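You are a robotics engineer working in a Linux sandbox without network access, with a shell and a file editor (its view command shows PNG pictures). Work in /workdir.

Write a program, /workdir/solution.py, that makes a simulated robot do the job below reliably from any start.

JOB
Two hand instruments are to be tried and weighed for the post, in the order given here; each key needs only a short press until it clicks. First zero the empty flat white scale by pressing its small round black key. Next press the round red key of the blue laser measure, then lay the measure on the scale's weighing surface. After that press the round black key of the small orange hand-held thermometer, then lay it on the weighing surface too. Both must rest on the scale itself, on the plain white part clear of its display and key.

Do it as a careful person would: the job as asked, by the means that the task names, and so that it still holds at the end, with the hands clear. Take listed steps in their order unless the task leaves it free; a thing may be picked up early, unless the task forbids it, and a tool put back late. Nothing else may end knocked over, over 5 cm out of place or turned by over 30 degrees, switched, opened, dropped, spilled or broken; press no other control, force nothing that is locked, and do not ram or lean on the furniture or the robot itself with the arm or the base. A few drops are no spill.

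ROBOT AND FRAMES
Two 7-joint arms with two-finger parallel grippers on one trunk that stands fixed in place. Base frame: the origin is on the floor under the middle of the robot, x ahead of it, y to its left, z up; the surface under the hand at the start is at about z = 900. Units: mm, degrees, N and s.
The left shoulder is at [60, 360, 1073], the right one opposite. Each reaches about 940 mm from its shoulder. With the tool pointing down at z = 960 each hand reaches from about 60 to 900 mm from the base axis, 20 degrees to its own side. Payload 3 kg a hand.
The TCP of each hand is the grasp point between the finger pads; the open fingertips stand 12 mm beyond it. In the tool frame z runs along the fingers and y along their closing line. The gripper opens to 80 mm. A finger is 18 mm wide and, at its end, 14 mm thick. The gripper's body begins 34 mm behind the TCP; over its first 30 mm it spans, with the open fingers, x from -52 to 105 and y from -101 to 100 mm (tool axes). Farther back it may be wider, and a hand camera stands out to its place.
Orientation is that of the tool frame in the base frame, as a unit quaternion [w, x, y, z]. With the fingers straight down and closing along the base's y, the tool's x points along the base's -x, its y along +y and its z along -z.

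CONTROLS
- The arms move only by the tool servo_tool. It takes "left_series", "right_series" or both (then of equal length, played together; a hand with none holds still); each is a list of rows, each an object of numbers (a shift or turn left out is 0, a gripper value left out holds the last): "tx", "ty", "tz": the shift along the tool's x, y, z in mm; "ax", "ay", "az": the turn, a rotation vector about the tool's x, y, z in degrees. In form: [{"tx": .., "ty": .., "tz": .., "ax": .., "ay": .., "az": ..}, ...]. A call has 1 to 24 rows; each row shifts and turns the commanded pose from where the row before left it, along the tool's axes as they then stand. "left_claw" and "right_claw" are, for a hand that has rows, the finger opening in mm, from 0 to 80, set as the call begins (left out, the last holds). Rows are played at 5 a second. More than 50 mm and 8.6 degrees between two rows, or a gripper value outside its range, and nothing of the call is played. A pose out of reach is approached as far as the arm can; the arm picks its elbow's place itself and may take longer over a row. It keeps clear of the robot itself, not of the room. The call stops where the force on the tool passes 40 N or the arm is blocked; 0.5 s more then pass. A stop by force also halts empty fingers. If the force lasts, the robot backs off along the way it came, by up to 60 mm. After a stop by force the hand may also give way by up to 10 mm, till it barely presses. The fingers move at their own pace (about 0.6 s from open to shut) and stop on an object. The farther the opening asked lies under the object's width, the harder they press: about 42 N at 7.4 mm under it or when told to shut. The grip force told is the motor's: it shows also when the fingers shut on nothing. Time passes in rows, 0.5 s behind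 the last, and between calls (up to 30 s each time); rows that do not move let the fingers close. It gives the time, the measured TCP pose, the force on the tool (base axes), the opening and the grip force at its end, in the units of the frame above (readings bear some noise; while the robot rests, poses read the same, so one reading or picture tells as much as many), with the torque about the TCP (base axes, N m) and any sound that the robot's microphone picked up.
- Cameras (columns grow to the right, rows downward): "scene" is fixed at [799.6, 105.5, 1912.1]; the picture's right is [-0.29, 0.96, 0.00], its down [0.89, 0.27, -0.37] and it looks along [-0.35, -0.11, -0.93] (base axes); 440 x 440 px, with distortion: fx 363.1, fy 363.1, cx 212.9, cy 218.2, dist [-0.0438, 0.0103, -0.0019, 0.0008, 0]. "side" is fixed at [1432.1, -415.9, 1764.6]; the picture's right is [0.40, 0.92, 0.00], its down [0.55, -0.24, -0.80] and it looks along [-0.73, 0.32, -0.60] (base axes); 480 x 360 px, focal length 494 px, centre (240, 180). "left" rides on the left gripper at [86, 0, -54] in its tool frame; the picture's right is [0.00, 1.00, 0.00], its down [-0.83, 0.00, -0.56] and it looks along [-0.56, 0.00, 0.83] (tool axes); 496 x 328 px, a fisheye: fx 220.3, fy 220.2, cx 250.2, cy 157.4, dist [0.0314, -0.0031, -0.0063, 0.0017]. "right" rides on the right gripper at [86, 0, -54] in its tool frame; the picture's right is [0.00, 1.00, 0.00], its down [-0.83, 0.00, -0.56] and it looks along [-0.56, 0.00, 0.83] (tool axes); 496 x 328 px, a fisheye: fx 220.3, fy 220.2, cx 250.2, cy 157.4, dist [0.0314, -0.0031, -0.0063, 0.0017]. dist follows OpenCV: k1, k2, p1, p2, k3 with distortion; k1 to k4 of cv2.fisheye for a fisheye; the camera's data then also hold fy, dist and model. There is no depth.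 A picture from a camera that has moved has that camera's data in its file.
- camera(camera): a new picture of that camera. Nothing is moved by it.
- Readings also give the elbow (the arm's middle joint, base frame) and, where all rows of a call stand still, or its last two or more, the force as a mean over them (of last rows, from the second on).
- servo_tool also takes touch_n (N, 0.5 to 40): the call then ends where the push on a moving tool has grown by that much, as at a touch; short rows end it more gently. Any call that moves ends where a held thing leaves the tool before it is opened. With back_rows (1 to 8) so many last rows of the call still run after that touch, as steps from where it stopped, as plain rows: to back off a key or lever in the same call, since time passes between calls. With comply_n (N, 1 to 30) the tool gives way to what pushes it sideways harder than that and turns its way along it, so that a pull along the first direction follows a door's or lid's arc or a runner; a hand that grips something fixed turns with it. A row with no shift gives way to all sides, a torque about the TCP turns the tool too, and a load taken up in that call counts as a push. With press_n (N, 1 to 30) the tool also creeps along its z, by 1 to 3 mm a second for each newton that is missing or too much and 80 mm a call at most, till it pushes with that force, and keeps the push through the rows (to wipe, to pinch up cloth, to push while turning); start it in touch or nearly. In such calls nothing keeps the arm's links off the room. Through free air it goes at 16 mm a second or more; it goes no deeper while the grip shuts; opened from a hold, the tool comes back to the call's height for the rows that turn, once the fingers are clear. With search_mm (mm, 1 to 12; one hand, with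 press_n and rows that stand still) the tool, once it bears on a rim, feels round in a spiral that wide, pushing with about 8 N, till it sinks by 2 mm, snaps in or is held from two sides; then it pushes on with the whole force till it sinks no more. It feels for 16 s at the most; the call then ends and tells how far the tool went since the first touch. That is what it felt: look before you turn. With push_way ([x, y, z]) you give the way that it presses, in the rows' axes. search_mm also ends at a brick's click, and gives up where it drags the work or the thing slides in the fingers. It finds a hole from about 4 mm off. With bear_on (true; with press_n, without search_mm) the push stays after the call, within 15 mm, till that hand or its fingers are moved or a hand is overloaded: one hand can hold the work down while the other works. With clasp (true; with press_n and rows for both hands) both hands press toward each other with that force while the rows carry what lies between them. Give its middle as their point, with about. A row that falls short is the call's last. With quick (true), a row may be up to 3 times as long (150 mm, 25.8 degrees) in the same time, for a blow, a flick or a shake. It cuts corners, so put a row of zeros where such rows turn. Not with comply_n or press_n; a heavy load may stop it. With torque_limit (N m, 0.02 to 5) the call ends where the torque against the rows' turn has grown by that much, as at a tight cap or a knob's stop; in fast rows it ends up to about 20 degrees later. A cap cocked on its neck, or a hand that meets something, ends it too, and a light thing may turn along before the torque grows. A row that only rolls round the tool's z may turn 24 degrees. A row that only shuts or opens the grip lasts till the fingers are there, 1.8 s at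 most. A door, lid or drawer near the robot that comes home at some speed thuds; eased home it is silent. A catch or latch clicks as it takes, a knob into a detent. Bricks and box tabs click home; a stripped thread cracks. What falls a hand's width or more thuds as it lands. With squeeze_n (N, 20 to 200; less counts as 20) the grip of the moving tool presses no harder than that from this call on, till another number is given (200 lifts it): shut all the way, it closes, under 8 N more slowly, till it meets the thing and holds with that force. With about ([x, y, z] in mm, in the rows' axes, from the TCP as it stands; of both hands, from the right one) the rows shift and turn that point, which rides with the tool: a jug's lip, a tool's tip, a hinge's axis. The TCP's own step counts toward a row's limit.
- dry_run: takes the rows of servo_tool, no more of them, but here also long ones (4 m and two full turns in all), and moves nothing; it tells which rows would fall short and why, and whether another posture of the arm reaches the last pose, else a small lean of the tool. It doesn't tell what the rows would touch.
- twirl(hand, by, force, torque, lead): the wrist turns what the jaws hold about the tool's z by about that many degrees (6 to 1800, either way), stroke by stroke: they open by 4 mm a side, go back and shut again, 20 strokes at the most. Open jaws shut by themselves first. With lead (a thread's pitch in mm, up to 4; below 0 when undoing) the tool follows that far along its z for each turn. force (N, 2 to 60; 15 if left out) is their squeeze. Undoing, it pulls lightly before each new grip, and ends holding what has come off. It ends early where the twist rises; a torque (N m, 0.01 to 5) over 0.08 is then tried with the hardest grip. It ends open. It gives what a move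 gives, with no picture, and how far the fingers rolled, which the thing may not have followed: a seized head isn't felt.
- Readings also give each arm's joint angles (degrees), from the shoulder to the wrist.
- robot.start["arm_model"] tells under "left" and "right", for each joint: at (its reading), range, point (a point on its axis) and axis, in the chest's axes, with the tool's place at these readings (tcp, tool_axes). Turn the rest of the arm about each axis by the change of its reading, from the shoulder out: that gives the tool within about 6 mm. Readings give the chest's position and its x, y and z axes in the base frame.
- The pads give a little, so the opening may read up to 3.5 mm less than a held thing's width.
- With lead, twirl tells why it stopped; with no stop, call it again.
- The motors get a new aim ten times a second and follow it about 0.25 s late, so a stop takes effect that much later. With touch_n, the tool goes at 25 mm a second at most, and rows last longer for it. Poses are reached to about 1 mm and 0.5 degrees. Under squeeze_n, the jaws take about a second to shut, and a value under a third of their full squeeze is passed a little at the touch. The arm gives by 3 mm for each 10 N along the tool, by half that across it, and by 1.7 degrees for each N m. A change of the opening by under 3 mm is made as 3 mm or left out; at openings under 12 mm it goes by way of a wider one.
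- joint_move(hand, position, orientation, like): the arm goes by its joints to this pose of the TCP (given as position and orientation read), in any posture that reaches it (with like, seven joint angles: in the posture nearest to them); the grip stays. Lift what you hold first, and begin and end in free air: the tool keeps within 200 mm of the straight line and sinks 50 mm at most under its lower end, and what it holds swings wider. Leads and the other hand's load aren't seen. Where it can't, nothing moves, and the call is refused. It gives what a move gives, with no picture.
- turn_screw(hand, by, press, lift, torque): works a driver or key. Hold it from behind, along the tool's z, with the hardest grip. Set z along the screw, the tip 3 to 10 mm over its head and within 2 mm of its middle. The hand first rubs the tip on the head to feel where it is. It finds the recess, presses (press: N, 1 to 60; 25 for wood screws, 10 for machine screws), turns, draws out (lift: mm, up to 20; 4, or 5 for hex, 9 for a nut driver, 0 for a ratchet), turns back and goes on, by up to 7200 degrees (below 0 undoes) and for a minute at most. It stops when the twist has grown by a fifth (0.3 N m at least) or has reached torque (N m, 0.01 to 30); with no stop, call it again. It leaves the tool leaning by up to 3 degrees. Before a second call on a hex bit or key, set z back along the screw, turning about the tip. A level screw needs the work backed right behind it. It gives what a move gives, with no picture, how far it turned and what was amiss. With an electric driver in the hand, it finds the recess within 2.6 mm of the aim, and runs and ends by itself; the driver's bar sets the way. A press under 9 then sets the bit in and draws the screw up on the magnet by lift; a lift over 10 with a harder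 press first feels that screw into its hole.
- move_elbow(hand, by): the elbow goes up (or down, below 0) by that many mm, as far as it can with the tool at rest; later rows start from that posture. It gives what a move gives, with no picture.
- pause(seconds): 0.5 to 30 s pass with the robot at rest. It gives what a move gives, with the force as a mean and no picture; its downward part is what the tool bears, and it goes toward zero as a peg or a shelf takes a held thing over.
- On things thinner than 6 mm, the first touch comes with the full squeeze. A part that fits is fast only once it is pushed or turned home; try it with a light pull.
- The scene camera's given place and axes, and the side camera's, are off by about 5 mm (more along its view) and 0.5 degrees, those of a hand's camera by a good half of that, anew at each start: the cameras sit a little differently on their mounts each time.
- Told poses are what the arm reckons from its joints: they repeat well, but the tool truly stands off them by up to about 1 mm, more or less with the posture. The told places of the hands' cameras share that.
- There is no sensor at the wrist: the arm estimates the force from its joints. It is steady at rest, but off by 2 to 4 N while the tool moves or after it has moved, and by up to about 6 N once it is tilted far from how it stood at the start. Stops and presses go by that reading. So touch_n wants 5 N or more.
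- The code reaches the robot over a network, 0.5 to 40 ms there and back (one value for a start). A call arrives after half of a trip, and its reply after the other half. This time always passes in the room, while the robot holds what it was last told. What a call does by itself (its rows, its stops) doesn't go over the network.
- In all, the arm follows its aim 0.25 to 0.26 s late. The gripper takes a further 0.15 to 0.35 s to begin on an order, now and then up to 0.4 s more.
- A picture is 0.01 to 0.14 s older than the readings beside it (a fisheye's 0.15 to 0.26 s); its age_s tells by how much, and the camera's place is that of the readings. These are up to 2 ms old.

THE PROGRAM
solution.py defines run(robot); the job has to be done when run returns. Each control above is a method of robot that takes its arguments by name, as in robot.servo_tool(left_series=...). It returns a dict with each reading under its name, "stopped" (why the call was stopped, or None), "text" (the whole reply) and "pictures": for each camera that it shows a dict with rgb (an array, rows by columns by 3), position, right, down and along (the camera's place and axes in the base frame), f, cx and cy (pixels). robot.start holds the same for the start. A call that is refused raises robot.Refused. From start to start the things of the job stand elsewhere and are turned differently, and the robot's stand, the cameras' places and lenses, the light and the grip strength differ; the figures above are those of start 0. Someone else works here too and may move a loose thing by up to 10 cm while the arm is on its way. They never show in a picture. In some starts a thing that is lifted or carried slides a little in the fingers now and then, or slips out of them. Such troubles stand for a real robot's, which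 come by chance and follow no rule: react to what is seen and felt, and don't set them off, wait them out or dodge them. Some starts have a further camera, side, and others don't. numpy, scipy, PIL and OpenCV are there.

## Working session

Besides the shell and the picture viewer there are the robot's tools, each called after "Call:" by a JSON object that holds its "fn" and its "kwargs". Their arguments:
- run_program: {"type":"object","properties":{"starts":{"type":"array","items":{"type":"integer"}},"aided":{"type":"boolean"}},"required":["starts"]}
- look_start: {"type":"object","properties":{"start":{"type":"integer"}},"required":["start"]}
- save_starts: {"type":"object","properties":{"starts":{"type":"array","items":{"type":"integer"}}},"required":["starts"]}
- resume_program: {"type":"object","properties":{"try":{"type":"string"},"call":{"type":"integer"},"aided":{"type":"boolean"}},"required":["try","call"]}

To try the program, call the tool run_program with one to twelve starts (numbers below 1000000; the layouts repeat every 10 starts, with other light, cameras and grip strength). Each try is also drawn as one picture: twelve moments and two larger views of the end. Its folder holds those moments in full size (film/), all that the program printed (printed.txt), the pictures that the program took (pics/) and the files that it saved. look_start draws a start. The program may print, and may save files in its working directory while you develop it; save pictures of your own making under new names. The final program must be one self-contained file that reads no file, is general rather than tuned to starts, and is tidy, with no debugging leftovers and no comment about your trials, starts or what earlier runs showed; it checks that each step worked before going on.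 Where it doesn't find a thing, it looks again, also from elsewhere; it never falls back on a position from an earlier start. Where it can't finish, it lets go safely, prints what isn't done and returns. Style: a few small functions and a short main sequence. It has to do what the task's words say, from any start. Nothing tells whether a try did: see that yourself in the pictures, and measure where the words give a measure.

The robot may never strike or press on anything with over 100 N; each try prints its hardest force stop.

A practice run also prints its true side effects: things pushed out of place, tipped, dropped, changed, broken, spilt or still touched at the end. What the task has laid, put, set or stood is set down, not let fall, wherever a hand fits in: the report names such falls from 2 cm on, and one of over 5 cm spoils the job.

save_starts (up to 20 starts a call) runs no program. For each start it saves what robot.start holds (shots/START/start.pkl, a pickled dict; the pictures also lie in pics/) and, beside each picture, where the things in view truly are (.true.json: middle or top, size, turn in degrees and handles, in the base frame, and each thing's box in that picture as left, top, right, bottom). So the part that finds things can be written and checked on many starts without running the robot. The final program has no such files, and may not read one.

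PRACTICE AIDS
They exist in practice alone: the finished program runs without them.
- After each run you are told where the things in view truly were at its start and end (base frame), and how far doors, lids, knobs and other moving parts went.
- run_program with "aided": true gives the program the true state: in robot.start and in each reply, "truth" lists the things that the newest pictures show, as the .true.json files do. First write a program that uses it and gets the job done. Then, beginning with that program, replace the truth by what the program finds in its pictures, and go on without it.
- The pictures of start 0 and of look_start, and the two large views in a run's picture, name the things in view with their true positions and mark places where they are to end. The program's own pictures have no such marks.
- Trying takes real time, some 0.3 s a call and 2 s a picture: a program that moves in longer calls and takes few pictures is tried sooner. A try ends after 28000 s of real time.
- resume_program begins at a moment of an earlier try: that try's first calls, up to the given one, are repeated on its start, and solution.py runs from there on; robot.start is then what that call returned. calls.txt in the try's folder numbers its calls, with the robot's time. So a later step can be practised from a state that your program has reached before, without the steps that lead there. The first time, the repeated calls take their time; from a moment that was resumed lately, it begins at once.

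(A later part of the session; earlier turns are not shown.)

Call:
{"fn": "run_program", "kwargs": {"starts": [20010,20121,20232,20343,20454,20565,20676,20787,20898,20909]}}

```text
start 20010: the program ran to its end; ended at 107 s after 85 calls; force stops 0; side effects: none; picture: runs/027_start20010/film.png
truly, at the start (base frame, mm): grout scale tare button middle [524.0, -105.0, 919.0], slid to -0.0 (shut 0.0, open 2.0); laser measure key middle [556.0, -342.0, 932.0], slid to -0.0 (shut 0.0, open 3.0); laser measure middle [567.0, -336.0, 914.0], turned -61.0 degrees; grout scale pan top [628.0, -50.0, 918.0], turned -90.0 degrees; thermometer key middle [587.0, 373.0, 936.0], slid to -0.0 (shut 0.0, open 3.0); infrared thermometer middle [573.0, 358.0, 916.0], turned 137.0 degrees; grout scale middle [610.0, -50.0, 909.0], turned -90.0 degrees; second batten screw middle [785.0, 180.0, 956.0], slid to 0.0 (shut 0.0, open 29.0); moisture meter switch middle [792.0, -397.0, 932.0], slid to 0.0 (shut 0.0, open 12.0); third batten screw middle [785.0, 100.0, 956.0], slid to 0.0 (shut 0.0, open 29.0); first batten screw middle [785.0, 260.0, 956.0], slid to 0.0 (shut 0.0, open 29.0); fixing batten middle [785.0, 180.0, 920.0], turned -90.0 degrees; moisture meter middle [827.0, -401.0, 913.0], turned -96.0 degrees; pipe detector switch middle [785.0, -487.0, 938.0], slid to 0.0 (shut 0.0, open 12.0); marked side panel middle [835.0, -115.0, 909.0], turned -90.0 degrees; pipe detector middle [830.0, -485.0, 916.0], turned -87.0 degrees
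truly, at the end (base frame, mm): grout scale tare button middle [524.0, -105.0, 919.0], slid to -0.0 (shut 0.0, open 2.0); laser measure key middle [668.0, -62.0, 950.0], slid to -0.0 (shut 0.0, open 3.0); laser measure middle [668.0, -50.0, 932.0], turned 0.0 degrees; grout scale pan top [628.0, -50.0, 918.0], turned -90.0 degrees; thermometer key middle [589.0, -31.0, 954.0], slid to -0.0 (shut 0.0, open 3.0); infrared thermometer middle [589.0, -51.0, 934.0], turned -180.0 degrees; first batten screw middle [785.0, 260.0, 956.0], slid to 0.0 (shut 0.0, open 29.0); second batten screw middle [785.0, 180.0, 956.0], slid to 0.0 (shut 0.0, open 29.0); moisture meter switch middle [792.0, -397.0, 932.0], slid to 0.0 (shut 0.0, open 12.0); fixing batten middle [785.0, 180.0, 920.0], turned -90.0 degrees; grout scale middle [610.0, -50.0, 909.0], turned -90.0 degrees; third batten screw middle [785.0, 100.0, 956.0], slid to 0.0 (shut 0.0, open 29.0); pipe detector switch middle [785.0, -487.0, 938.0], slid to 0.0 (shut 0.0, open 12.0); moisture meter middle [827.0, -401.0, 913.0], turned -96.0 degrees; pinned back panel middle [815.0, 470.0, 916.0], turned -90.0 degrees; pipe detector middle [830.0, -485.0, 916.0], turned -87.0 degrees
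truly, parts that move: grout scale tare button slides from 0 (shut) to 2 (open) mm: -0 at the start, -0 to -0 on the way, -0 at the end; laser measure key slides from 0 (shut) to 3 (open) mm: -0 at the start, -0 to -0 on the way, -0 at the end; thermometer key slides from 0 (shut) to 3 (open) mm: -0 at the start, -0 to -0 on the way, -0 at the end; second batten screw slides from 0 (shut) to 29 (open) mm: 0 at the start, 0 to 0 on the way, 0 at the end; moisture meter switch slides from 0 (shut) to 12 (open) mm: 0 at the start, 0 to 0 on the way, 0 at the end; third batten screw slides from 0 (shut) to 29 (open) mm: 0 at the start, 0 to 0 on the way, 0 at the end; first batten screw slides from 0 (shut) to 29 (open) mm: 0 at the start, 0 to 0 on the way, 0 at the end; pipe detector switch slides from 0 (shut) to 12 (open) mm: 0 at the start, 0 to 0 on the way, 0 at the end
Done: the scale is zeroed, and both instruments are tried and rest on it.

start 20121: the program ran to its end; ended at 119 s after 89 calls; force stops 0; side effects: none; picture: runs/027_start20121/film.png
truly, at the start (base frame, mm): grout scale tare button middle [574.0, -55.0, 919.0], slid to -0.0 (shut 0.0, open 2.0); laser measure key middle [603.0, -260.0, 932.0], slid to -0.0 (shut 0.0, open 3.0); laser measure middle [592.0, -255.0, 914.0], turned 64.0 degrees; grout scale pan top [678.0, 0.0, 918.0], turned -90.0 degrees; thermometer key middle [626.0, 370.0, 936.0], slid to -0.0 (shut 0.0, open 3.0); infrared thermometer middle [643.0, 359.0, 916.0], turned -122.0 degrees; first batten screw middle [835.0, 310.0, 956.0], slid to 0.0 (shut 0.0, open 29.0); grout scale middle [660.0, 0.0, 909.0], turned -90.0 degrees; second batten screw middle [835.0, 230.0, 956.0], slid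 to 0.0 (shut 0.0, open 29.0); fixing batten middle [835.0, 230.0, 920.0], turned -90.0 degrees; third batten screw middle [835.0, 150.0, 956.0], slid to 0.0 (shut 0.0, open 29.0)
truly, at the end (base frame, mm): grout scale tare button middle [574.0, -55.0, 919.0], slid to -0.0 (shut 0.0, open 2.0); laser measure key middle [642.0, 12.0, 950.0], slid to -0.0 (shut 0.0, open 3.0); laser measure middle [642.0, 0.0, 932.0], turned -180.0 degrees; grout scale pan top [678.0, 0.0, 918.0], turned -90.0 degrees; thermometer key middle [720.0, 16.0, 954.0], slid to -0.0 (shut 0.0, open 3.0); infrared thermometer middle [720.0, -4.0, 934.0], turned 180.0 degrees; first batten screw middle [835.0, 310.0, 956.0], slid to 0.0 (shut 0.0, open 29.0); second batten screw middle [835.0, 230.0, 956.0], slid to 0.0 (shut 0.0, open 29.0); moisture meter switch middle [842.0, -347.0, 932.0], slid to 0.0 (shut 0.0, open 12.0); third batten screw middle [835.0, 150.0, 956.0], slid to 0.0 (shut 0.0, open 29.0); fixing batten middle [835.0, 230.0, 920.0], turned -90.0 degrees; pipe detector switch middle [835.0, -437.0, 938.0], slid to 0.0 (shut 0.0, open 12.0); moisture meter middle [877.0, -351.0, 913.0], turned -96.0 degrees; grout scale middle [660.0, 0.0, 909.0], turned -90.0 degrees
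truly, parts that move: grout scale tare button slides from 0 (shut) to 2 (open) mm: -0 at the start, -0 to -0 on the way, -0 at the end; laser measure key slides from 0 (shut) to 3 (open) mm: -0 at the start, -0 to -0 on the way, -0 at the end; thermometer key slides from 0 (shut) to 3 (open) mm: -0 at the start, -0 to -0 on the way, -0 at the end; first batten screw slides from 0 (shut) to 29 (open) mm: 0 at the start, 0 to 0 on the way, 0 at the end; second batten screw slides from 0 (shut) to 29 (open) mm: 0 at the start, 0 to 0 on the way, 0 at the end; third batten screw slides from 0 (shut) to 29 (open) mm: 0 at the start, 0 to 0 on the way, 0 at the end; moisture meter switch slides from 0 (shut) to 12 (open) mm: 0 at the start, 0 to 0 on the way, 0 at the end; pipe detector switch slides from 0 (shut) to 12 (open) mm: 0 at the start, 0 to 0 on the way, 0 at the end
Done: the scale is zeroed, and both instruments are tried and rest on it.

start 20232: the program ran to its end; ended at 112 s after 88 calls; force stops 0; side effects: none; picture: runs/027_start20232/film.png
truly, at the start (base frame, mm): grout scale tare button middle [624.0, -55.0, 919.0], slid to -0.0 (shut 0.0, open 2.0); laser measure key middle [679.0, -144.0, 932.0], slid to -0.0 (shut 0.0, open 3.0); laser measure middle [668.0, -140.0, 914.0], turned 73.0 degrees; grout scale pan top [728.0, 0.0, 918.0], turned -90.0 degrees; thermometer key middle [645.0, 221.0, 936.0], slid to -0.0 (shut 0.0, open 3.0); infrared thermometer middle [660.0, 208.0, 916.0], turned -131.0 degrees; grout scale middle [710.0, 0.0, 909.0], turned -90.0 degrees; moisture meter switch middle [892.0, -347.0, 932.0], slid to 0.0 (shut 0.0, open 12.0); moisture meter middle [927.0, -351.0, 913.0], turned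 -96.0 degrees; pipe detector switch middle [885.0, -438.0, 938.0], slid to 0.0 (shut 0.0, open 12.0); marked side panel middle [935.0, -65.0, 909.0], turned -90.0 degrees; second batten screw middle [885.0, 230.0, 956.0], slid to 0.0 (shut 0.0, open 29.0); third batten screw middle [885.0, 150.0, 956.0], slid to 0.0 (shut 0.0, open 29.0); pipe detector middle [930.0, -435.0, 916.0], turned -87.0 degrees; first batten screw middle [885.0, 310.0, 956.0], slid to 0.0 (shut 0.0, open 29.0); fixing batten middle [885.0, 230.0, 920.0], turned -90.0 degrees
truly, at the end (base frame, mm): grout scale tare button middle [624.0, -55.0, 919.0], slid to -0.0 (shut 0.0, open 2.0); laser measure key middle [767.0, 14.0, 950.0], slid to -0.0 (shut 0.0, open 3.0); laser measure middle [768.0, 2.0, 932.0], turned -179.0 degrees; grout scale pan top [728.0, 0.0, 918.0], turned -90.0 degrees; thermometer key middle [688.0, 20.0, 954.0], slid to -0.0 (shut 0.0, open 3.0); infrared thermometer middle [688.0, 0.0, 934.0], turned 180.0 degrees; first batten screw middle [885.0, 310.0, 956.0], slid to 0.0 (shut 0.0, open 29.0); second batten screw middle [885.0, 230.0, 956.0], slid to 0.0 (shut 0.0, open 29.0); moisture meter switch middle [892.0, -347.0, 932.0], slid to 0.0 (shut 0.0, open 12.0); third batten screw middle [885.0, 150.0, 956.0], slid to 0.0 (shut 0.0, open 29.0); fixing batten middle [885.0, 230.0, 920.0], turned -90.0 degrees
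truly, parts that move: grout scale tare button slides from 0 (shut) to 2 (open) mm: -0 at the start, -0 to -0 on the way, -0 at the end; laser measure key slides from 0 (shut) to 3 (open) mm: -0 at the start, -0 to -0 on the way, -0 at the end; thermometer key slides from 0 (shut) to 3 (open) mm: -0 at the start, -0 to -0 on the way, -0 at the end; moisture meter switch slides from 0 (shut) to 12 (open) mm: 0 at the start, 0 to 0 on the way, 0 at the end; pipe detector switch slides from 0 (shut) to 12 (open) mm: 0 at the start, 0 to 0 on the way, 0 at the end; second batten screw slides from 0 (shut) to 29 (open) mm: 0 at the start, 0 to 0 on the way, 0 at the end; third batten screw slides from 0 (shut) to 29 (open) mm: 0 at the start, 0 to 0 on the way, 0 at the end; first batten screw slides from 0 (shut) to 29 (open) mm: 0 at the start, 0 to 0 on the way, 0 at the end
Done: the scale is zeroed, and both instruments are tried and rest on it.

start 20343: the program ran to its end; ended at 109 s after 82 calls; force stops 0; side effects: none; picture: runs/027_start20343/film.png
truly, at the start (base frame, mm): grout scale tare button middle [524.0, -55.0, 919.0], slid to -0.0 (shut 0.0, open 2.0); laser measure key middle [572.0, -142.0, 932.0], slid to -0.0 (shut 0.0, open 3.0); laser measure middle [584.0, -145.0, 914.0], turned -105.0 degrees; grout scale pan top [628.0, 0.0, 918.0], turned -90.0 degrees; thermometer key middle [564.0, 235.0, 936.0], slid to -0.0 (shut 0.0, open 3.0); infrared thermometer middle [574.0, 218.0, 916.0], turned -150.0 degrees; first batten screw middle [785.0, 310.0, 956.0], slid to 0.0 (shut 0.0, open 29.0); second batten screw middle [785.0, 230.0, 956.0], slid to 0.0 (shut 0.0, open 29.0); fixing batten middle [785.0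, 230.0, 920.0], turned -90.0 degrees; third batten screw middle [785.0, 150.0, 956.0], slid to 0.0 (shut 0.0, open 29.0); moisture meter switch middle [792.0, -347.0, 932.0], slid to 0.0 (shut 0.0, open 12.0); pipe detector switch middle [785.0, -438.0, 938.0], slid to 0.0 (shut 0.0, open 12.0); moisture meter middle [827.0, -351.0, 913.0], turned -96.0 degrees; grout scale middle [610.0, 0.0, 909.0], turned -90.0 degrees; pipe detector middle [830.0, -435.0, 916.0], turned -87.0 degrees; old cabinet rail middle [900.0, 230.0, 919.0], turned -90.0 degrees
truly, at the end (base frame, mm): grout scale tare button middle [524.0, -55.0, 919.0], slid to -0.0 (shut 0.0, open 2.0); laser measure key middle [590.0, -12.0, 950.0], slid to -0.0 (shut 0.0, open 3.0); laser measure middle [590.0, 0.0, 932.0], turned 0.0 degrees; grout scale pan top [628.0, 0.0, 918.0], turned -90.0 degrees; thermometer key middle [670.0, 19.0, 954.0], slid to -0.0 (shut 0.0, open 3.0); infrared thermometer middle [670.0, -1.0, 934.0], turned 179.0 degrees; first batten screw middle [785.0, 310.0, 956.0], slid to 0.0 (shut 0.0, open 29.0); second batten screw middle [785.0, 230.0, 956.0], slid to 0.0 (shut 0.0, open 29.0); moisture meter switch middle [792.0, -347.0, 932.0], slid to 0.0 (shut 0.0, open 12.0); third batten screw middle [785.0, 150.0, 956.0], slid to 0.0 (shut 0.0, open 29.0); fixing batten middle [785.0, 230.0, 920.0], turned -90.0 degrees; pipe detector switch middle [785.0, -438.0, 938.0], slid to 0.0 (shut 0.0, open 12.0); moisture meter middle [827.0, -351.0, 913.0], turned -96.0 degrees; pipe detector middle [830.0, -435.0, 916.0], turned -87.0 degrees; grout scale middle [610.0, 0.0, 909.0], turned -90.0 degrees
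truly, parts that move: grout scale tare button slides from 0 (shut) to 2 (open) mm: -0 at the start, -0 to -0 on the way, -0 at the end; laser measure key slides from 0 (shut) to 3 (open) mm: -0 at the start, -0 to -0 on the way, -0 at the end; thermometer key slides from 0 (shut) to 3 (open) mm: -0 at the start, -0 to -0 on the way, -0 at the end; first batten screw slides from 0 (shut) to 29 (open) mm: 0 at the start, 0 to 0 on the way, 0 at the end; second batten screw slides from 0 (shut) to 29 (open) mm: 0 at the start, 0 to 0 on the way, 0 at the end; third batten screw slides from 0 (shut) to 29 (open) mm: 0 at the start, 0 to 0 on the way, 0 at the end; moisture meter switch slides from 0 (shut) to 12 (open) mm: 0 at the start, 0 to 0 on the way, 0 at the end; pipe detector switch slides from 0 (shut) to 12 (open) mm: 0 at the start, 0 to 0 on the way, 0 at the end
Done: the scale is zeroed, and both instruments are tried and rest on it.

start 20454: the program ran to its end; ended at 108 s after 85 calls; force stops 0; side effects: none; picture: runs/027_start20454/film.png
truly, at the start (base frame, mm): grout scale tare button middle [624.0, -55.0, 919.0], slid to -0.0 (shut 0.0, open 2.0); laser measure key middle [787.0, -231.0, 932.0], slid to -0.0 (shut 0.0, open 3.0); laser measure middle [788.0, -219.0, 914.0], turned -7.0 degrees; grout scale pan top [728.0, 0.0, 918.0], turned -90.0 degrees; thermometer key middle [670.0, 421.0, 936.0], slid to -0.0 (shut 0.0, open 3.0); infrared thermometer middle [666.0, 402.0, 916.0], turned 168.0 degrees; grout scale middle [710.0, 0.0, 909.0], turned -90.0 degrees; moisture meter switch middle [892.0, -347.0, 932.0], slid to 0.0 (shut 0.0, open 12.0)
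truly, at the end (base frame, mm): grout scale tare button middle [624.0, -55.0, 919.0], slid to -0.0 (shut 0.0, open 2.0); laser measure key middle [766.0, -14.0, 950.0], slid to -0.0 (shut 0.0, open 3.0); laser measure middle [766.0, -2.0, 932.0], turned 0.0 degrees; grout scale pan top [728.0, 0.0, 918.0], turned -90.0 degrees; thermometer key middle [687.0, 20.0, 954.0], slid to -0.0 (shut 0.0, open 3.0); infrared thermometer middle [687.0, 0.0, 934.0], turned -180.0 degrees; moisture meter switch middle [892.0, -347.0, 932.0], slid to 0.0 (shut 0.0, open 12.0); third batten screw middle [885.0, 150.0, 956.0], slid to 0.0 (shut 0.0, open 29.0); fixing batten middle [885.0, 230.0, 920.0], turned -90.0 degrees
truly, parts that move: grout scale tare button slides from 0 (shut) to 2 (open) mm: -0 at the start, -0 to -0 on the way, -0 at the end; laser measure key slides from 0 (shut) to 3 (open) mm: -0 at the start, -0 to -0 on the way, -0 at the end; thermometer key slides from 0 (shut) to 3 (open) mm: -0 at the start, -0 to -0 on the way, -0 at the end; moisture meter switch slides from 0 (shut) to 12 (open) mm: 0 at the start, 0 to 0 on the way, 0 at the end; fitting bench right drawer slides from 0 (shut) to 310 (open) mm: 0 at the start, 0 to 0 on the way, 0 at the end; fitting bench middle drawer slides from 0 (shut) to 310 (open) mm: 0 at the start, 0 to 0 on the way, 0 at the end; third panel pin slides from 0 (shut) to 16 (open) mm: 0 at the start, 0 to 0 on the way, 0 at the end; pipe detector switch slides from 0 (shut) to 12 (open) mm: 0 at the start, 0 to 0 on the way, 0 at the end
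Done: the scale is zeroed, and both instruments are tried and rest on it.

start 20565: the program ran to its end; ended at 140 s after 109 calls; force stops 0; side effects: none; picture: runs/027_start20565/film.png
truly, at the start (base frame, mm): grout scale tare button middle [574.0, -55.0, 919.0], slid to -0.0 (shut 0.0, open 2.0); laser measure key middle [606.0, -274.0, 932.0], slid to -0.0 (shut 0.0, open 3.0); laser measure middle [602.0, -262.0, 914.0], turned 17.0 degrees; grout scale pan top [678.0, 0.0, 918.0], turned -90.0 degrees; thermometer key middle [626.0, 348.0, 936.0], slid to -0.0 (shut 0.0, open 3.0); infrared thermometer middle [623.0, 328.0, 916.0], turned 170.0 degrees; grout scale middle [660.0, 0.0, 909.0], turned -90.0 degrees; second batten screw middle [835.0, 230.0, 956.0], slid to 0.0 (shut 0.0, open 29.0); third batten screw middle [835.0, 150.0, 956.0], slid to 0.0 (shut 0.0, open 29.0); moisture meter switch middle [842.0, -347.0, 932.0], slid to 0.0 (shut 0.0, open 12.0); first batten screw middle [835.0, 310.0, 956.0], slid to 0.0 (shut 0.0, open 29.0); fixing batten middle [835.0, 230.0, 920.0], turned -90.0 degrees; pipe detector switch middle [835.0, -438.0, 938.0], slid to 0.0 (shut 0.0, open 12.0); moisture meter middle [877.0, -351.0, 913.0], turned -96.0 degrees; marked side panel middle [885.0, -65.0, 909.0], turned -90.0 degrees; pipe detector middle [880.0, -435.0, 916.0], turned -87.0 degrees
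truly, at the end (base frame, mm): grout scale tare button middle [574.0, -55.0, 919.0], slid to -0.0 (shut 0.0, open 2.0); laser measure key middle [716.0, -13.0, 950.0], slid to -0.0 (shut 0.0, open 3.0); laser measure middle [717.0, -1.0, 932.0], turned -1.0 degrees; grout scale pan top [678.0, 0.0, 918.0], turned -90.0 degrees; thermometer key middle [638.0, 19.0, 954.0], slid to -0.0 (shut 0.0, open 3.0); infrared thermometer middle [638.0, -1.0, 934.0], turned 180.0 degrees; first batten screw middle [835.0, 310.0, 956.0], slid to 0.0 (shut 0.0, open 29.0); moisture meter switch middle [842.0, -347.0, 932.0], slid to 0.0 (shut 0.0, open 12.0); third batten screw middle [835.0, 150.0, 956.0], slid to 0.0 (shut 0.0, open 29.0); fixing batten middle [835.0, 230.0, 920.0], turned -90.0 degrees; pipe detector switch middle [835.0, -438.0, 938.0], slid to 0.0 (shut 0.0, open 12.0); moisture meter middle [877.0, -351.0, 913.0], turned -96.0 degrees; grout scale middle [660.0, 0.0, 909.0], turned -90.0 degrees
truly, parts that move: grout scale tare button slides from 0 (shut) to 2 (open) mm: -0 at the start, -0 to -0 on the way, -0 at the end; laser measure key slides from 0 (shut) to 3 (open) mm: -0 at the start, -0 to -0 on the way, -0 at the end; thermometer key slides from 0 (shut) to 3 (open) mm: -0 at the start, -0 to -0 on the way, -0 at the end; second batten screw slides from 0 (shut) to 29 (open) mm: 0 at the start, 0 to 0 on the way, 0 at the end; third batten screw slides from 0 (shut) to 29 (open) mm: 0 at the start, 0 to 0 on the way, 0 at the end; moisture meter switch slides from 0 (shut) to 12 (open) mm: 0 at the start, 0 to 0 on the way, 0 at the end; first batten screw slides from 0 (shut) to 29 (open) mm: 0 at the start, 0 to 0 on the way, 0 at the end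; pipe detector switch slides from 0 (shut) to 12 (open) mm: 0 at the start, 0 to 0 on the way, 0 at the end
The laser measure has slipped from the fingers.
The laser measure is not in its slot yet.
Done: the scale is zeroed, and both instruments are tried and rest on it.

start 20676: the program ran to its end; ended at 115 s after 88 calls; force stops 0; side effects: none; picture: runs/027_start20676/film.png
truly, at the start (base frame, mm): grout scale tare button middle [574.0, -5.0, 919.0], slid to -0.0 (shut 0.0, open 2.0); laser measure key middle [748.0, -274.0, 932.0], slid to -0.0 (shut 0.0, open 3.0); laser measure middle [736.0, -272.0, 914.0], turned 82.0 degrees; grout scale pan top [678.0, 50.0, 918.0], turned -90.0 degrees; thermometer key middle [739.0, 262.0, 936.0], slid to -0.0 (shut 0.0, open 3.0); infrared thermometer middle [723.0, 250.0, 916.0], turned 128.0 degrees; second batten screw middle [835.0, 280.0, 956.0], slid to 0.0 (shut 0.0, open 29.0); grout scale middle [660.0, 50.0, 909.0], turned -90.0 degrees; first batten screw middle [835.0, 360.0, 956.0], slid to 0.0 (shut 0.0, open 29.0); third batten screw middle [835.0, 200.0, 956.0], slid to 0.0 (shut 0.0, open 29.0); fixing batten middle [835.0, 280.0, 920.0], turned -90.0 degrees; moisture meter switch middle [842.0, -297.0, 932.0], slid to 0.0 (shut 0.0, open 12.0); pipe detector switch middle [835.0, -388.0, 938.0], slid to 0.0 (shut 0.0, open 12.0)
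truly, at the end (base frame, mm): grout scale tare button middle [574.0, -5.0, 919.0], slid to -0.0 (shut 0.0, open 2.0); laser measure key middle [639.0, 64.0, 950.0], slid to -0.0 (shut 0.0, open 3.0); laser measure middle [639.0, 52.0, 932.0], turned -179.0 degrees; grout scale pan top [678.0, 50.0, 918.0], turned -90.0 degrees; thermometer key middle [718.0, 69.0, 954.0], slid to -0.0 (shut 0.0, open 3.0); infrared thermometer middle [717.0, 49.0, 934.0], turned 179.0 degrees; second batten screw middle [835.0, 280.0, 956.0], slid to 0.0 (shut 0.0, open 29.0); first batten screw middle [835.0, 360.0, 956.0], slid to 0.0 (shut 0.0, open 29.0); third batten screw middle [835.0, 200.0, 956.0], slid to 0.0 (shut 0.0, open 29.0); moisture meter switch middle [842.0, -297.0, 932.0], slid to 0.0 (shut 0.0, open 12.0); pipe detector switch middle [835.0, -388.0, 938.0], slid to 0.0 (shut 0.0, open 12.0); fixing batten middle [835.0, 280.0, 920.0], turned -90.0 degrees; grout scale middle [660.0, 50.0, 909.0], turned -90.0 degrees; moisture meter middle [877.0, -301.0, 913.0], turned -96.0 degrees; pipe detector middle [880.0, -385.0, 916.0], turned -87.0 degrees
truly, parts that move: grout scale tare button slides from 0 (shut) to 2 (open) mm: -0 at the start, -0 to -0 on the way, -0 at the end; laser measure key slides from 0 (shut) to 3 (open) mm: -0 at the start, -0 to -0 on the way, -0 at the end; thermometer key slides from 0 (shut) to 3 (open) mm: -0 at the start, -0 to -0 on the way, -0 at the end; second batten screw slides from 0 (shut) to 29 (open) mm: 0 at the start, 0 to 0 on the way, 0 at the end; first batten screw slides from 0 (shut) to 29 (open) mm: 0 at the start, 0 to 0 on the way, 0 at the end; third batten screw slides from 0 (shut) to 29 (open) mm: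 0 at the start, 0 to 0 on the way, 0 at the end; moisture meter switch slides from 0 (shut) to 12 (open) mm: 0 at the start, 0 to 0 on the way, 0 at the end; pipe detector switch slides from 0 (shut) to 12 (open) mm: 0 at the start, 0 to 0 on the way, 0 at the end
Done: the scale is zeroed, and both instruments are tried and rest on it.

start 20787: the program ran to its end; ended at 114 s after 88 calls; force stops 0; side effects: none; picture: runs/027_start20787/film.png
truly, at the start (base frame, mm): grout scale tare button middle [624.0, -5.0, 919.0], slid to -0.0 (shut 0.0, open 2.0); laser measure key middle [656.0, -140.0, 932.0], slid to -0.0 (shut 0.0, open 3.0); laser measure middle [645.0, -143.0, 914.0], turned 106.0 degrees; grout scale pan top [728.0, 50.0, 918.0], turned -90.0 degrees; thermometer key middle [786.0, 318.0, 936.0], slid to -0.0 (shut 0.0, open 3.0); infrared thermometer middle [775.0, 302.0, 916.0], turned 146.0 degrees; grout scale middle [710.0, 50.0, 909.0], turned -90.0 degrees; moisture meter switch middle [892.0, -297.0, 932.0], slid to 0.0 (shut 0.0, open 12.0); marked side panel middle [935.0, -15.0, 909.0], turned -90.0 degrees; moisture meter middle [927.0, -301.0, 913.0], turned -96.0 degrees; pipe detector switch middle [885.0, -388.0, 938.0], slid to 0.0 (shut 0.0, open 12.0); first batten screw middle [885.0, 360.0, 956.0], slid to 0.0 (shut 0.0, open 29.0); second batten screw middle [885.0, 280.0, 956.0], slid to 0.0 (shut 0.0, open 29.0); pipe detector middle [930.0, -385.0, 916.0], turned -87.0 degrees
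truly, at the end (base frame, mm): grout scale tare button middle [624.0, -5.0, 919.0], slid to -0.0 (shut 0.0, open 2.0); laser measure key middle [691.0, 59.0, 950.0], slid to -0.0 (shut 0.0, open 3.0); laser measure middle [691.0, 47.0, 932.0], turned -180.0 degrees; grout scale pan top [728.0, 50.0, 918.0], turned -90.0 degrees; thermometer key middle [769.0, 71.0, 954.0], slid to -0.0 (shut 0.0, open 3.0); infrared thermometer middle [769.0, 51.0, 934.0], turned -180.0 degrees; second batten screw middle [885.0, 280.0, 956.0], slid to 0.0 (shut 0.0, open 29.0); first batten screw middle [885.0, 360.0, 956.0], slid to 0.0 (shut 0.0, open 29.0); grout scale middle [710.0, 50.0, 909.0], turned -90.0 degrees; third batten screw middle [885.0, 200.0, 956.0], slid to 0.0 (shut 0.0, open 29.0); pipe detector switch middle [885.0, -388.0, 938.0], slid to 0.0 (shut 0.0, open 12.0); moisture meter switch middle [892.0, -297.0, 932.0], slid to 0.0 (shut 0.0, open 12.0); fixing batten middle [885.0, 280.0, 920.0], turned -90.0 degrees
truly, parts that move: grout scale tare button slides from 0 (shut) to 2 (open) mm: -0 at the start, -0 to -0 on the way, -0 at the end; laser measure key slides from 0 (shut) to 3 (open) mm: -0 at the start, -0 to -0 on the way, -0 at the end; thermometer key slides from 0 (shut) to 3 (open) mm: -0 at the start, -0 to -0 on the way, -0 at the end; moisture meter switch slides from 0 (shut) to 12 (open) mm: 0 at the start, 0 to 0 on the way, 0 at the end; pipe detector switch slides from 0 (shut) to 12 (open) mm: 0 at the start, 0 to 0 on the way, 0 at the end; first batten screw slides from 0 (shut) to 29 (open) mm: 0 at the start, 0 to 0 on the way, 0 at the end; second batten screw slides from 0 (shut) to 29 (open) mm: 0 at the start, 0 to 0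 on the way, 0 at the end; third batten screw slides from 0 (shut) to 29 (open) mm: 0 at the start, 0 to 0 on the way, 0 at the end
Done: the scale is zeroed, and both instruments are tried and rest on it.

start 20898: the program ran to its end; ended at 108 s after 85 calls; force stops 0; side effects: none; picture: runs/027_start20898/film.png
truly, at the start (base frame, mm): grout scale tare button middle [624.0, -5.0, 919.0], slid to -0.0 (shut 0.0, open 2.0); laser measure key middle [629.0, -224.0, 932.0], slid to -0.0 (shut 0.0, open 3.0); laser measure middle [632.0, -212.0, 914.0], turned -14.0 degrees; grout scale pan top [728.0, 50.0, 918.0], turned -90.0 degrees; thermometer key middle [718.0, 213.0, 936.0], slid to -0.0 (shut 0.0, open 3.0); infrared thermometer middle [704.0, 228.0, 916.0], turned 43.0 degrees; grout scale middle [710.0, 50.0, 909.0], turned -90.0 degrees; second batten screw middle [885.0, 280.0, 956.0], slid to 0.0 (shut 0.0, open 29.0); moisture meter switch middle [892.0, -297.0, 932.0], slid to 0.0 (shut 0.0, open 12.0); third batten screw middle [885.0, 200.0, 956.0], slid to 0.0 (shut 0.0, open 29.0); first batten screw middle [885.0, 360.0, 956.0], slid to 0.0 (shut 0.0, open 29.0); fixing batten middle [885.0, 280.0, 920.0], turned -90.0 degrees; pipe detector switch middle [885.0, -388.0, 938.0], slid to 0.0 (shut 0.0, open 12.0)
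truly, at the end (base frame, mm): grout scale tare button middle [624.0, -5.0, 919.0], slid to -0.0 (shut 0.0, open 2.0); laser measure key middle [691.0, 37.0, 950.0], slid to -0.0 (shut 0.0, open 3.0); laser measure middle [691.0, 49.0, 932.0], turned 0.0 degrees; grout scale pan top [728.0, 50.0, 918.0], turned -90.0 degrees; thermometer key middle [769.0, 28.0, 954.0], slid to -0.0 (shut 0.0, open 3.0); infrared thermometer middle [769.0, 48.0, 934.0], turned 0.0 degrees; second batten screw middle [885.0, 280.0, 956.0], slid to 0.0 (shut 0.0, open 29.0); first batten screw middle [885.0, 360.0, 956.0], slid to 0.0 (shut 0.0, open 29.0); grout scale middle [710.0, 50.0, 909.0], turned -90.0 degrees; third batten screw middle [885.0, 200.0, 956.0], slid to 0.0 (shut 0.0, open 29.0); moisture meter switch middle [892.0, -297.0, 932.0], slid to 0.0 (shut 0.0, open 12.0); fixing batten middle [885.0, 280.0, 920.0], turned -90.0 degrees
truly, parts that move: grout scale tare button slides from 0 (shut) to 2 (open) mm: -0 at the start, -0 to -0 on the way, -0 at the end; laser measure key slides from 0 (shut) to 3 (open) mm: -0 at the start, -0 to -0 on the way, -0 at the end; thermometer key slides from 0 (shut) to 3 (open) mm: -0 at the start, -0 to -0 on the way, -0 at the end; second batten screw slides from 0 (shut) to 29 (open) mm: 0 at the start, 0 to 0 on the way, 0 at the end; moisture meter switch slides from 0 (shut) to 12 (open) mm: 0 at the start, 0 to 0 on the way, 0 at the end; third batten screw slides from 0 (shut) to 29 (open) mm: 0 at the start, 0 to 0 on the way, 0 at the end; first batten screw slides from 0 (shut) to 29 (open) mm: 0 at the start, 0 to 0 on the way, 0 at the end; pipe detector switch slides from 0 (shut) to 12 (open) mm: 0 at the start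, 0 to 0 on the way, 0 at the end
Done: the scale is zeroed, and both instruments are tried and rest on it.

start 20909: the program ran to its end; ended at 124 s after 95 calls; force stops 0; side effects: none; picture: runs/027_start20909/film.png
truly, at the start (base frame, mm): grout scale tare button middle [524.0, -105.0, 919.0], slid to -0.0 (shut 0.0, open 2.0); laser measure key middle [620.0, -327.0, 932.0], slid to -0.0 (shut 0.0, open 3.0); laser measure middle [622.0, -339.0, 914.0], turned -171.0 degrees; grout scale pan top [628.0, -50.0, 918.0], turned -90.0 degrees; thermometer key middle [584.0, 327.0, 936.0], slid to -0.0 (shut 0.0, open 3.0); infrared thermometer middle [596.0, 343.0, 916.0], turned -38.0 degrees; second batten screw middle [785.0, 180.0, 956.0], slid to 0.0 (shut 0.0, open 29.0); first batten screw middle [785.0, 260.0, 956.0], slid to 0.0 (shut 0.0, open 29.0); third batten screw middle [785.0, 100.0, 956.0], slid to 0.0 (shut 0.0, open 29.0); fixing batten middle [785.0, 180.0, 920.0], turned -90.0 degrees; grout scale middle [610.0, -50.0, 909.0], turned -90.0 degrees; moisture meter switch middle [792.0, -397.0, 932.0], slid to 0.0 (shut 0.0, open 12.0); pipe detector switch middle [785.0, -488.0, 938.0], slid to 0.0 (shut 0.0, open 12.0); moisture meter middle [827.0, -401.0, 913.0], turned -96.0 degrees; old cabinet rail middle [900.0, 180.0, 919.0], turned -90.0 degrees; pipe detector middle [830.0, -485.0, 916.0], turned -87.0 degrees
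truly, at the end (base frame, mm): grout scale tare button middle [524.0, -105.0, 919.0], slid to -0.0 (shut 0.0, open 2.0); laser measure key middle [669.0, -36.0, 950.0], slid to -0.0 (shut 0.0, open 3.0); laser measure middle [669.0, -48.0, 932.0], turned 179.0 degrees; grout scale pan top [628.0, -50.0, 918.0], turned -90.0 degrees; thermometer key middle [591.0, -71.0, 954.0], slid to -0.0 (shut 0.0, open 3.0); infrared thermometer middle [591.0, -51.0, 934.0], turned 0.0 degrees; first batten screw middle [785.0, 260.0, 956.0], slid to 0.0 (shut 0.0, open 29.0); second batten screw middle [785.0, 180.0, 956.0], slid to 0.0 (shut 0.0, open 29.0); moisture meter switch middle [792.0, -397.0, 932.0], slid to 0.0 (shut 0.0, open 12.0); fixing batten middle [785.0, 180.0, 920.0], turned -90.0 degrees; third batten screw middle [785.0, 100.0, 956.0], slid to 0.0 (shut 0.0, open 29.0); grout scale middle [610.0, -50.0, 909.0], turned -90.0 degrees; pipe detector switch middle [785.0, -488.0, 938.0], slid to 0.0 (shut 0.0, open 12.0); moisture meter middle [827.0, -401.0, 913.0], turned -96.0 degrees; pinned back panel middle [815.0, 470.0, 916.0], turned -90.0 degrees; pipe detector middle [830.0, -485.0, 916.0], turned -87.0 degrees
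truly, parts that move: grout scale tare button slides from 0 (shut) to 2 (open) mm: -0 at the start, -0 to -0 on the way, -0 at the end; laser measure key slides from 0 (shut) to 3 (open) mm: -0 at the start, -0 to -0 on the way, -0 at the end; thermometer key slides from 0 (shut) to 3 (open) mm: -0 at the start, -0 to -0 on the way, -0 at the end; second batten screw slides from 0 (shut) to 29 (open) mm: 0 at the start, 0 to 0 on the way, 0 at the end; first batten screw slides from 0 (shut) to 29 (open) mm: 0 at the start, 0 to 0 on the way, 0 at the end; third batten screw slides from 0 (shut) to 29 (open) mm: 0 at the start, 0 to 0 on the way, 0 at the end; moisture meter switch slides from 0 (shut) to 12 (open) mm: 0 at the start, 0 to 0 on the way, 0 at the end; pipe detector switch slides from 0 (shut) to 12 (open) mm: 0 at the start, 0 to 0 on the way, 0 at the end
Done: the scale is zeroed, and both instruments are tried and rest on it.
```

```bash
cd /workdir && cmp core.py solution.py && echo same && ls runs/027_start20565/film && python - <<'E'
import glob,cv2,json,numpy as np
T=[]
for d in sorted(glob.glob('runs/027_*')):
    f=sorted(glob.glob(d+'/pics/*_left.png')+glob.glob(d+'/pics/*_right.png'),key=lambda p:p.split('/')[-1])[-1]
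    im=cv2.resize(cv2.imread(f)[20:260,130:370],(340,340),interpolation=cv2.INTER_CUBIC)
    cv2.putText(im,d[-5:],(3,14),0,.5,(0,0,255),1); T.append(im)
cv2.imwrite('v/ends.png',np.vstack([np.hstack(T[:5]),np.hstack(T[5:])]))
E
```

```text
same
00_0s.png
01_13s.png
02_24s.png
03_36s.png
04_47s.png
05_60s.png
06_78s.png
07_89s.png
08_105s.png
09_118s.png
10_132s.png
11_140s.png
```

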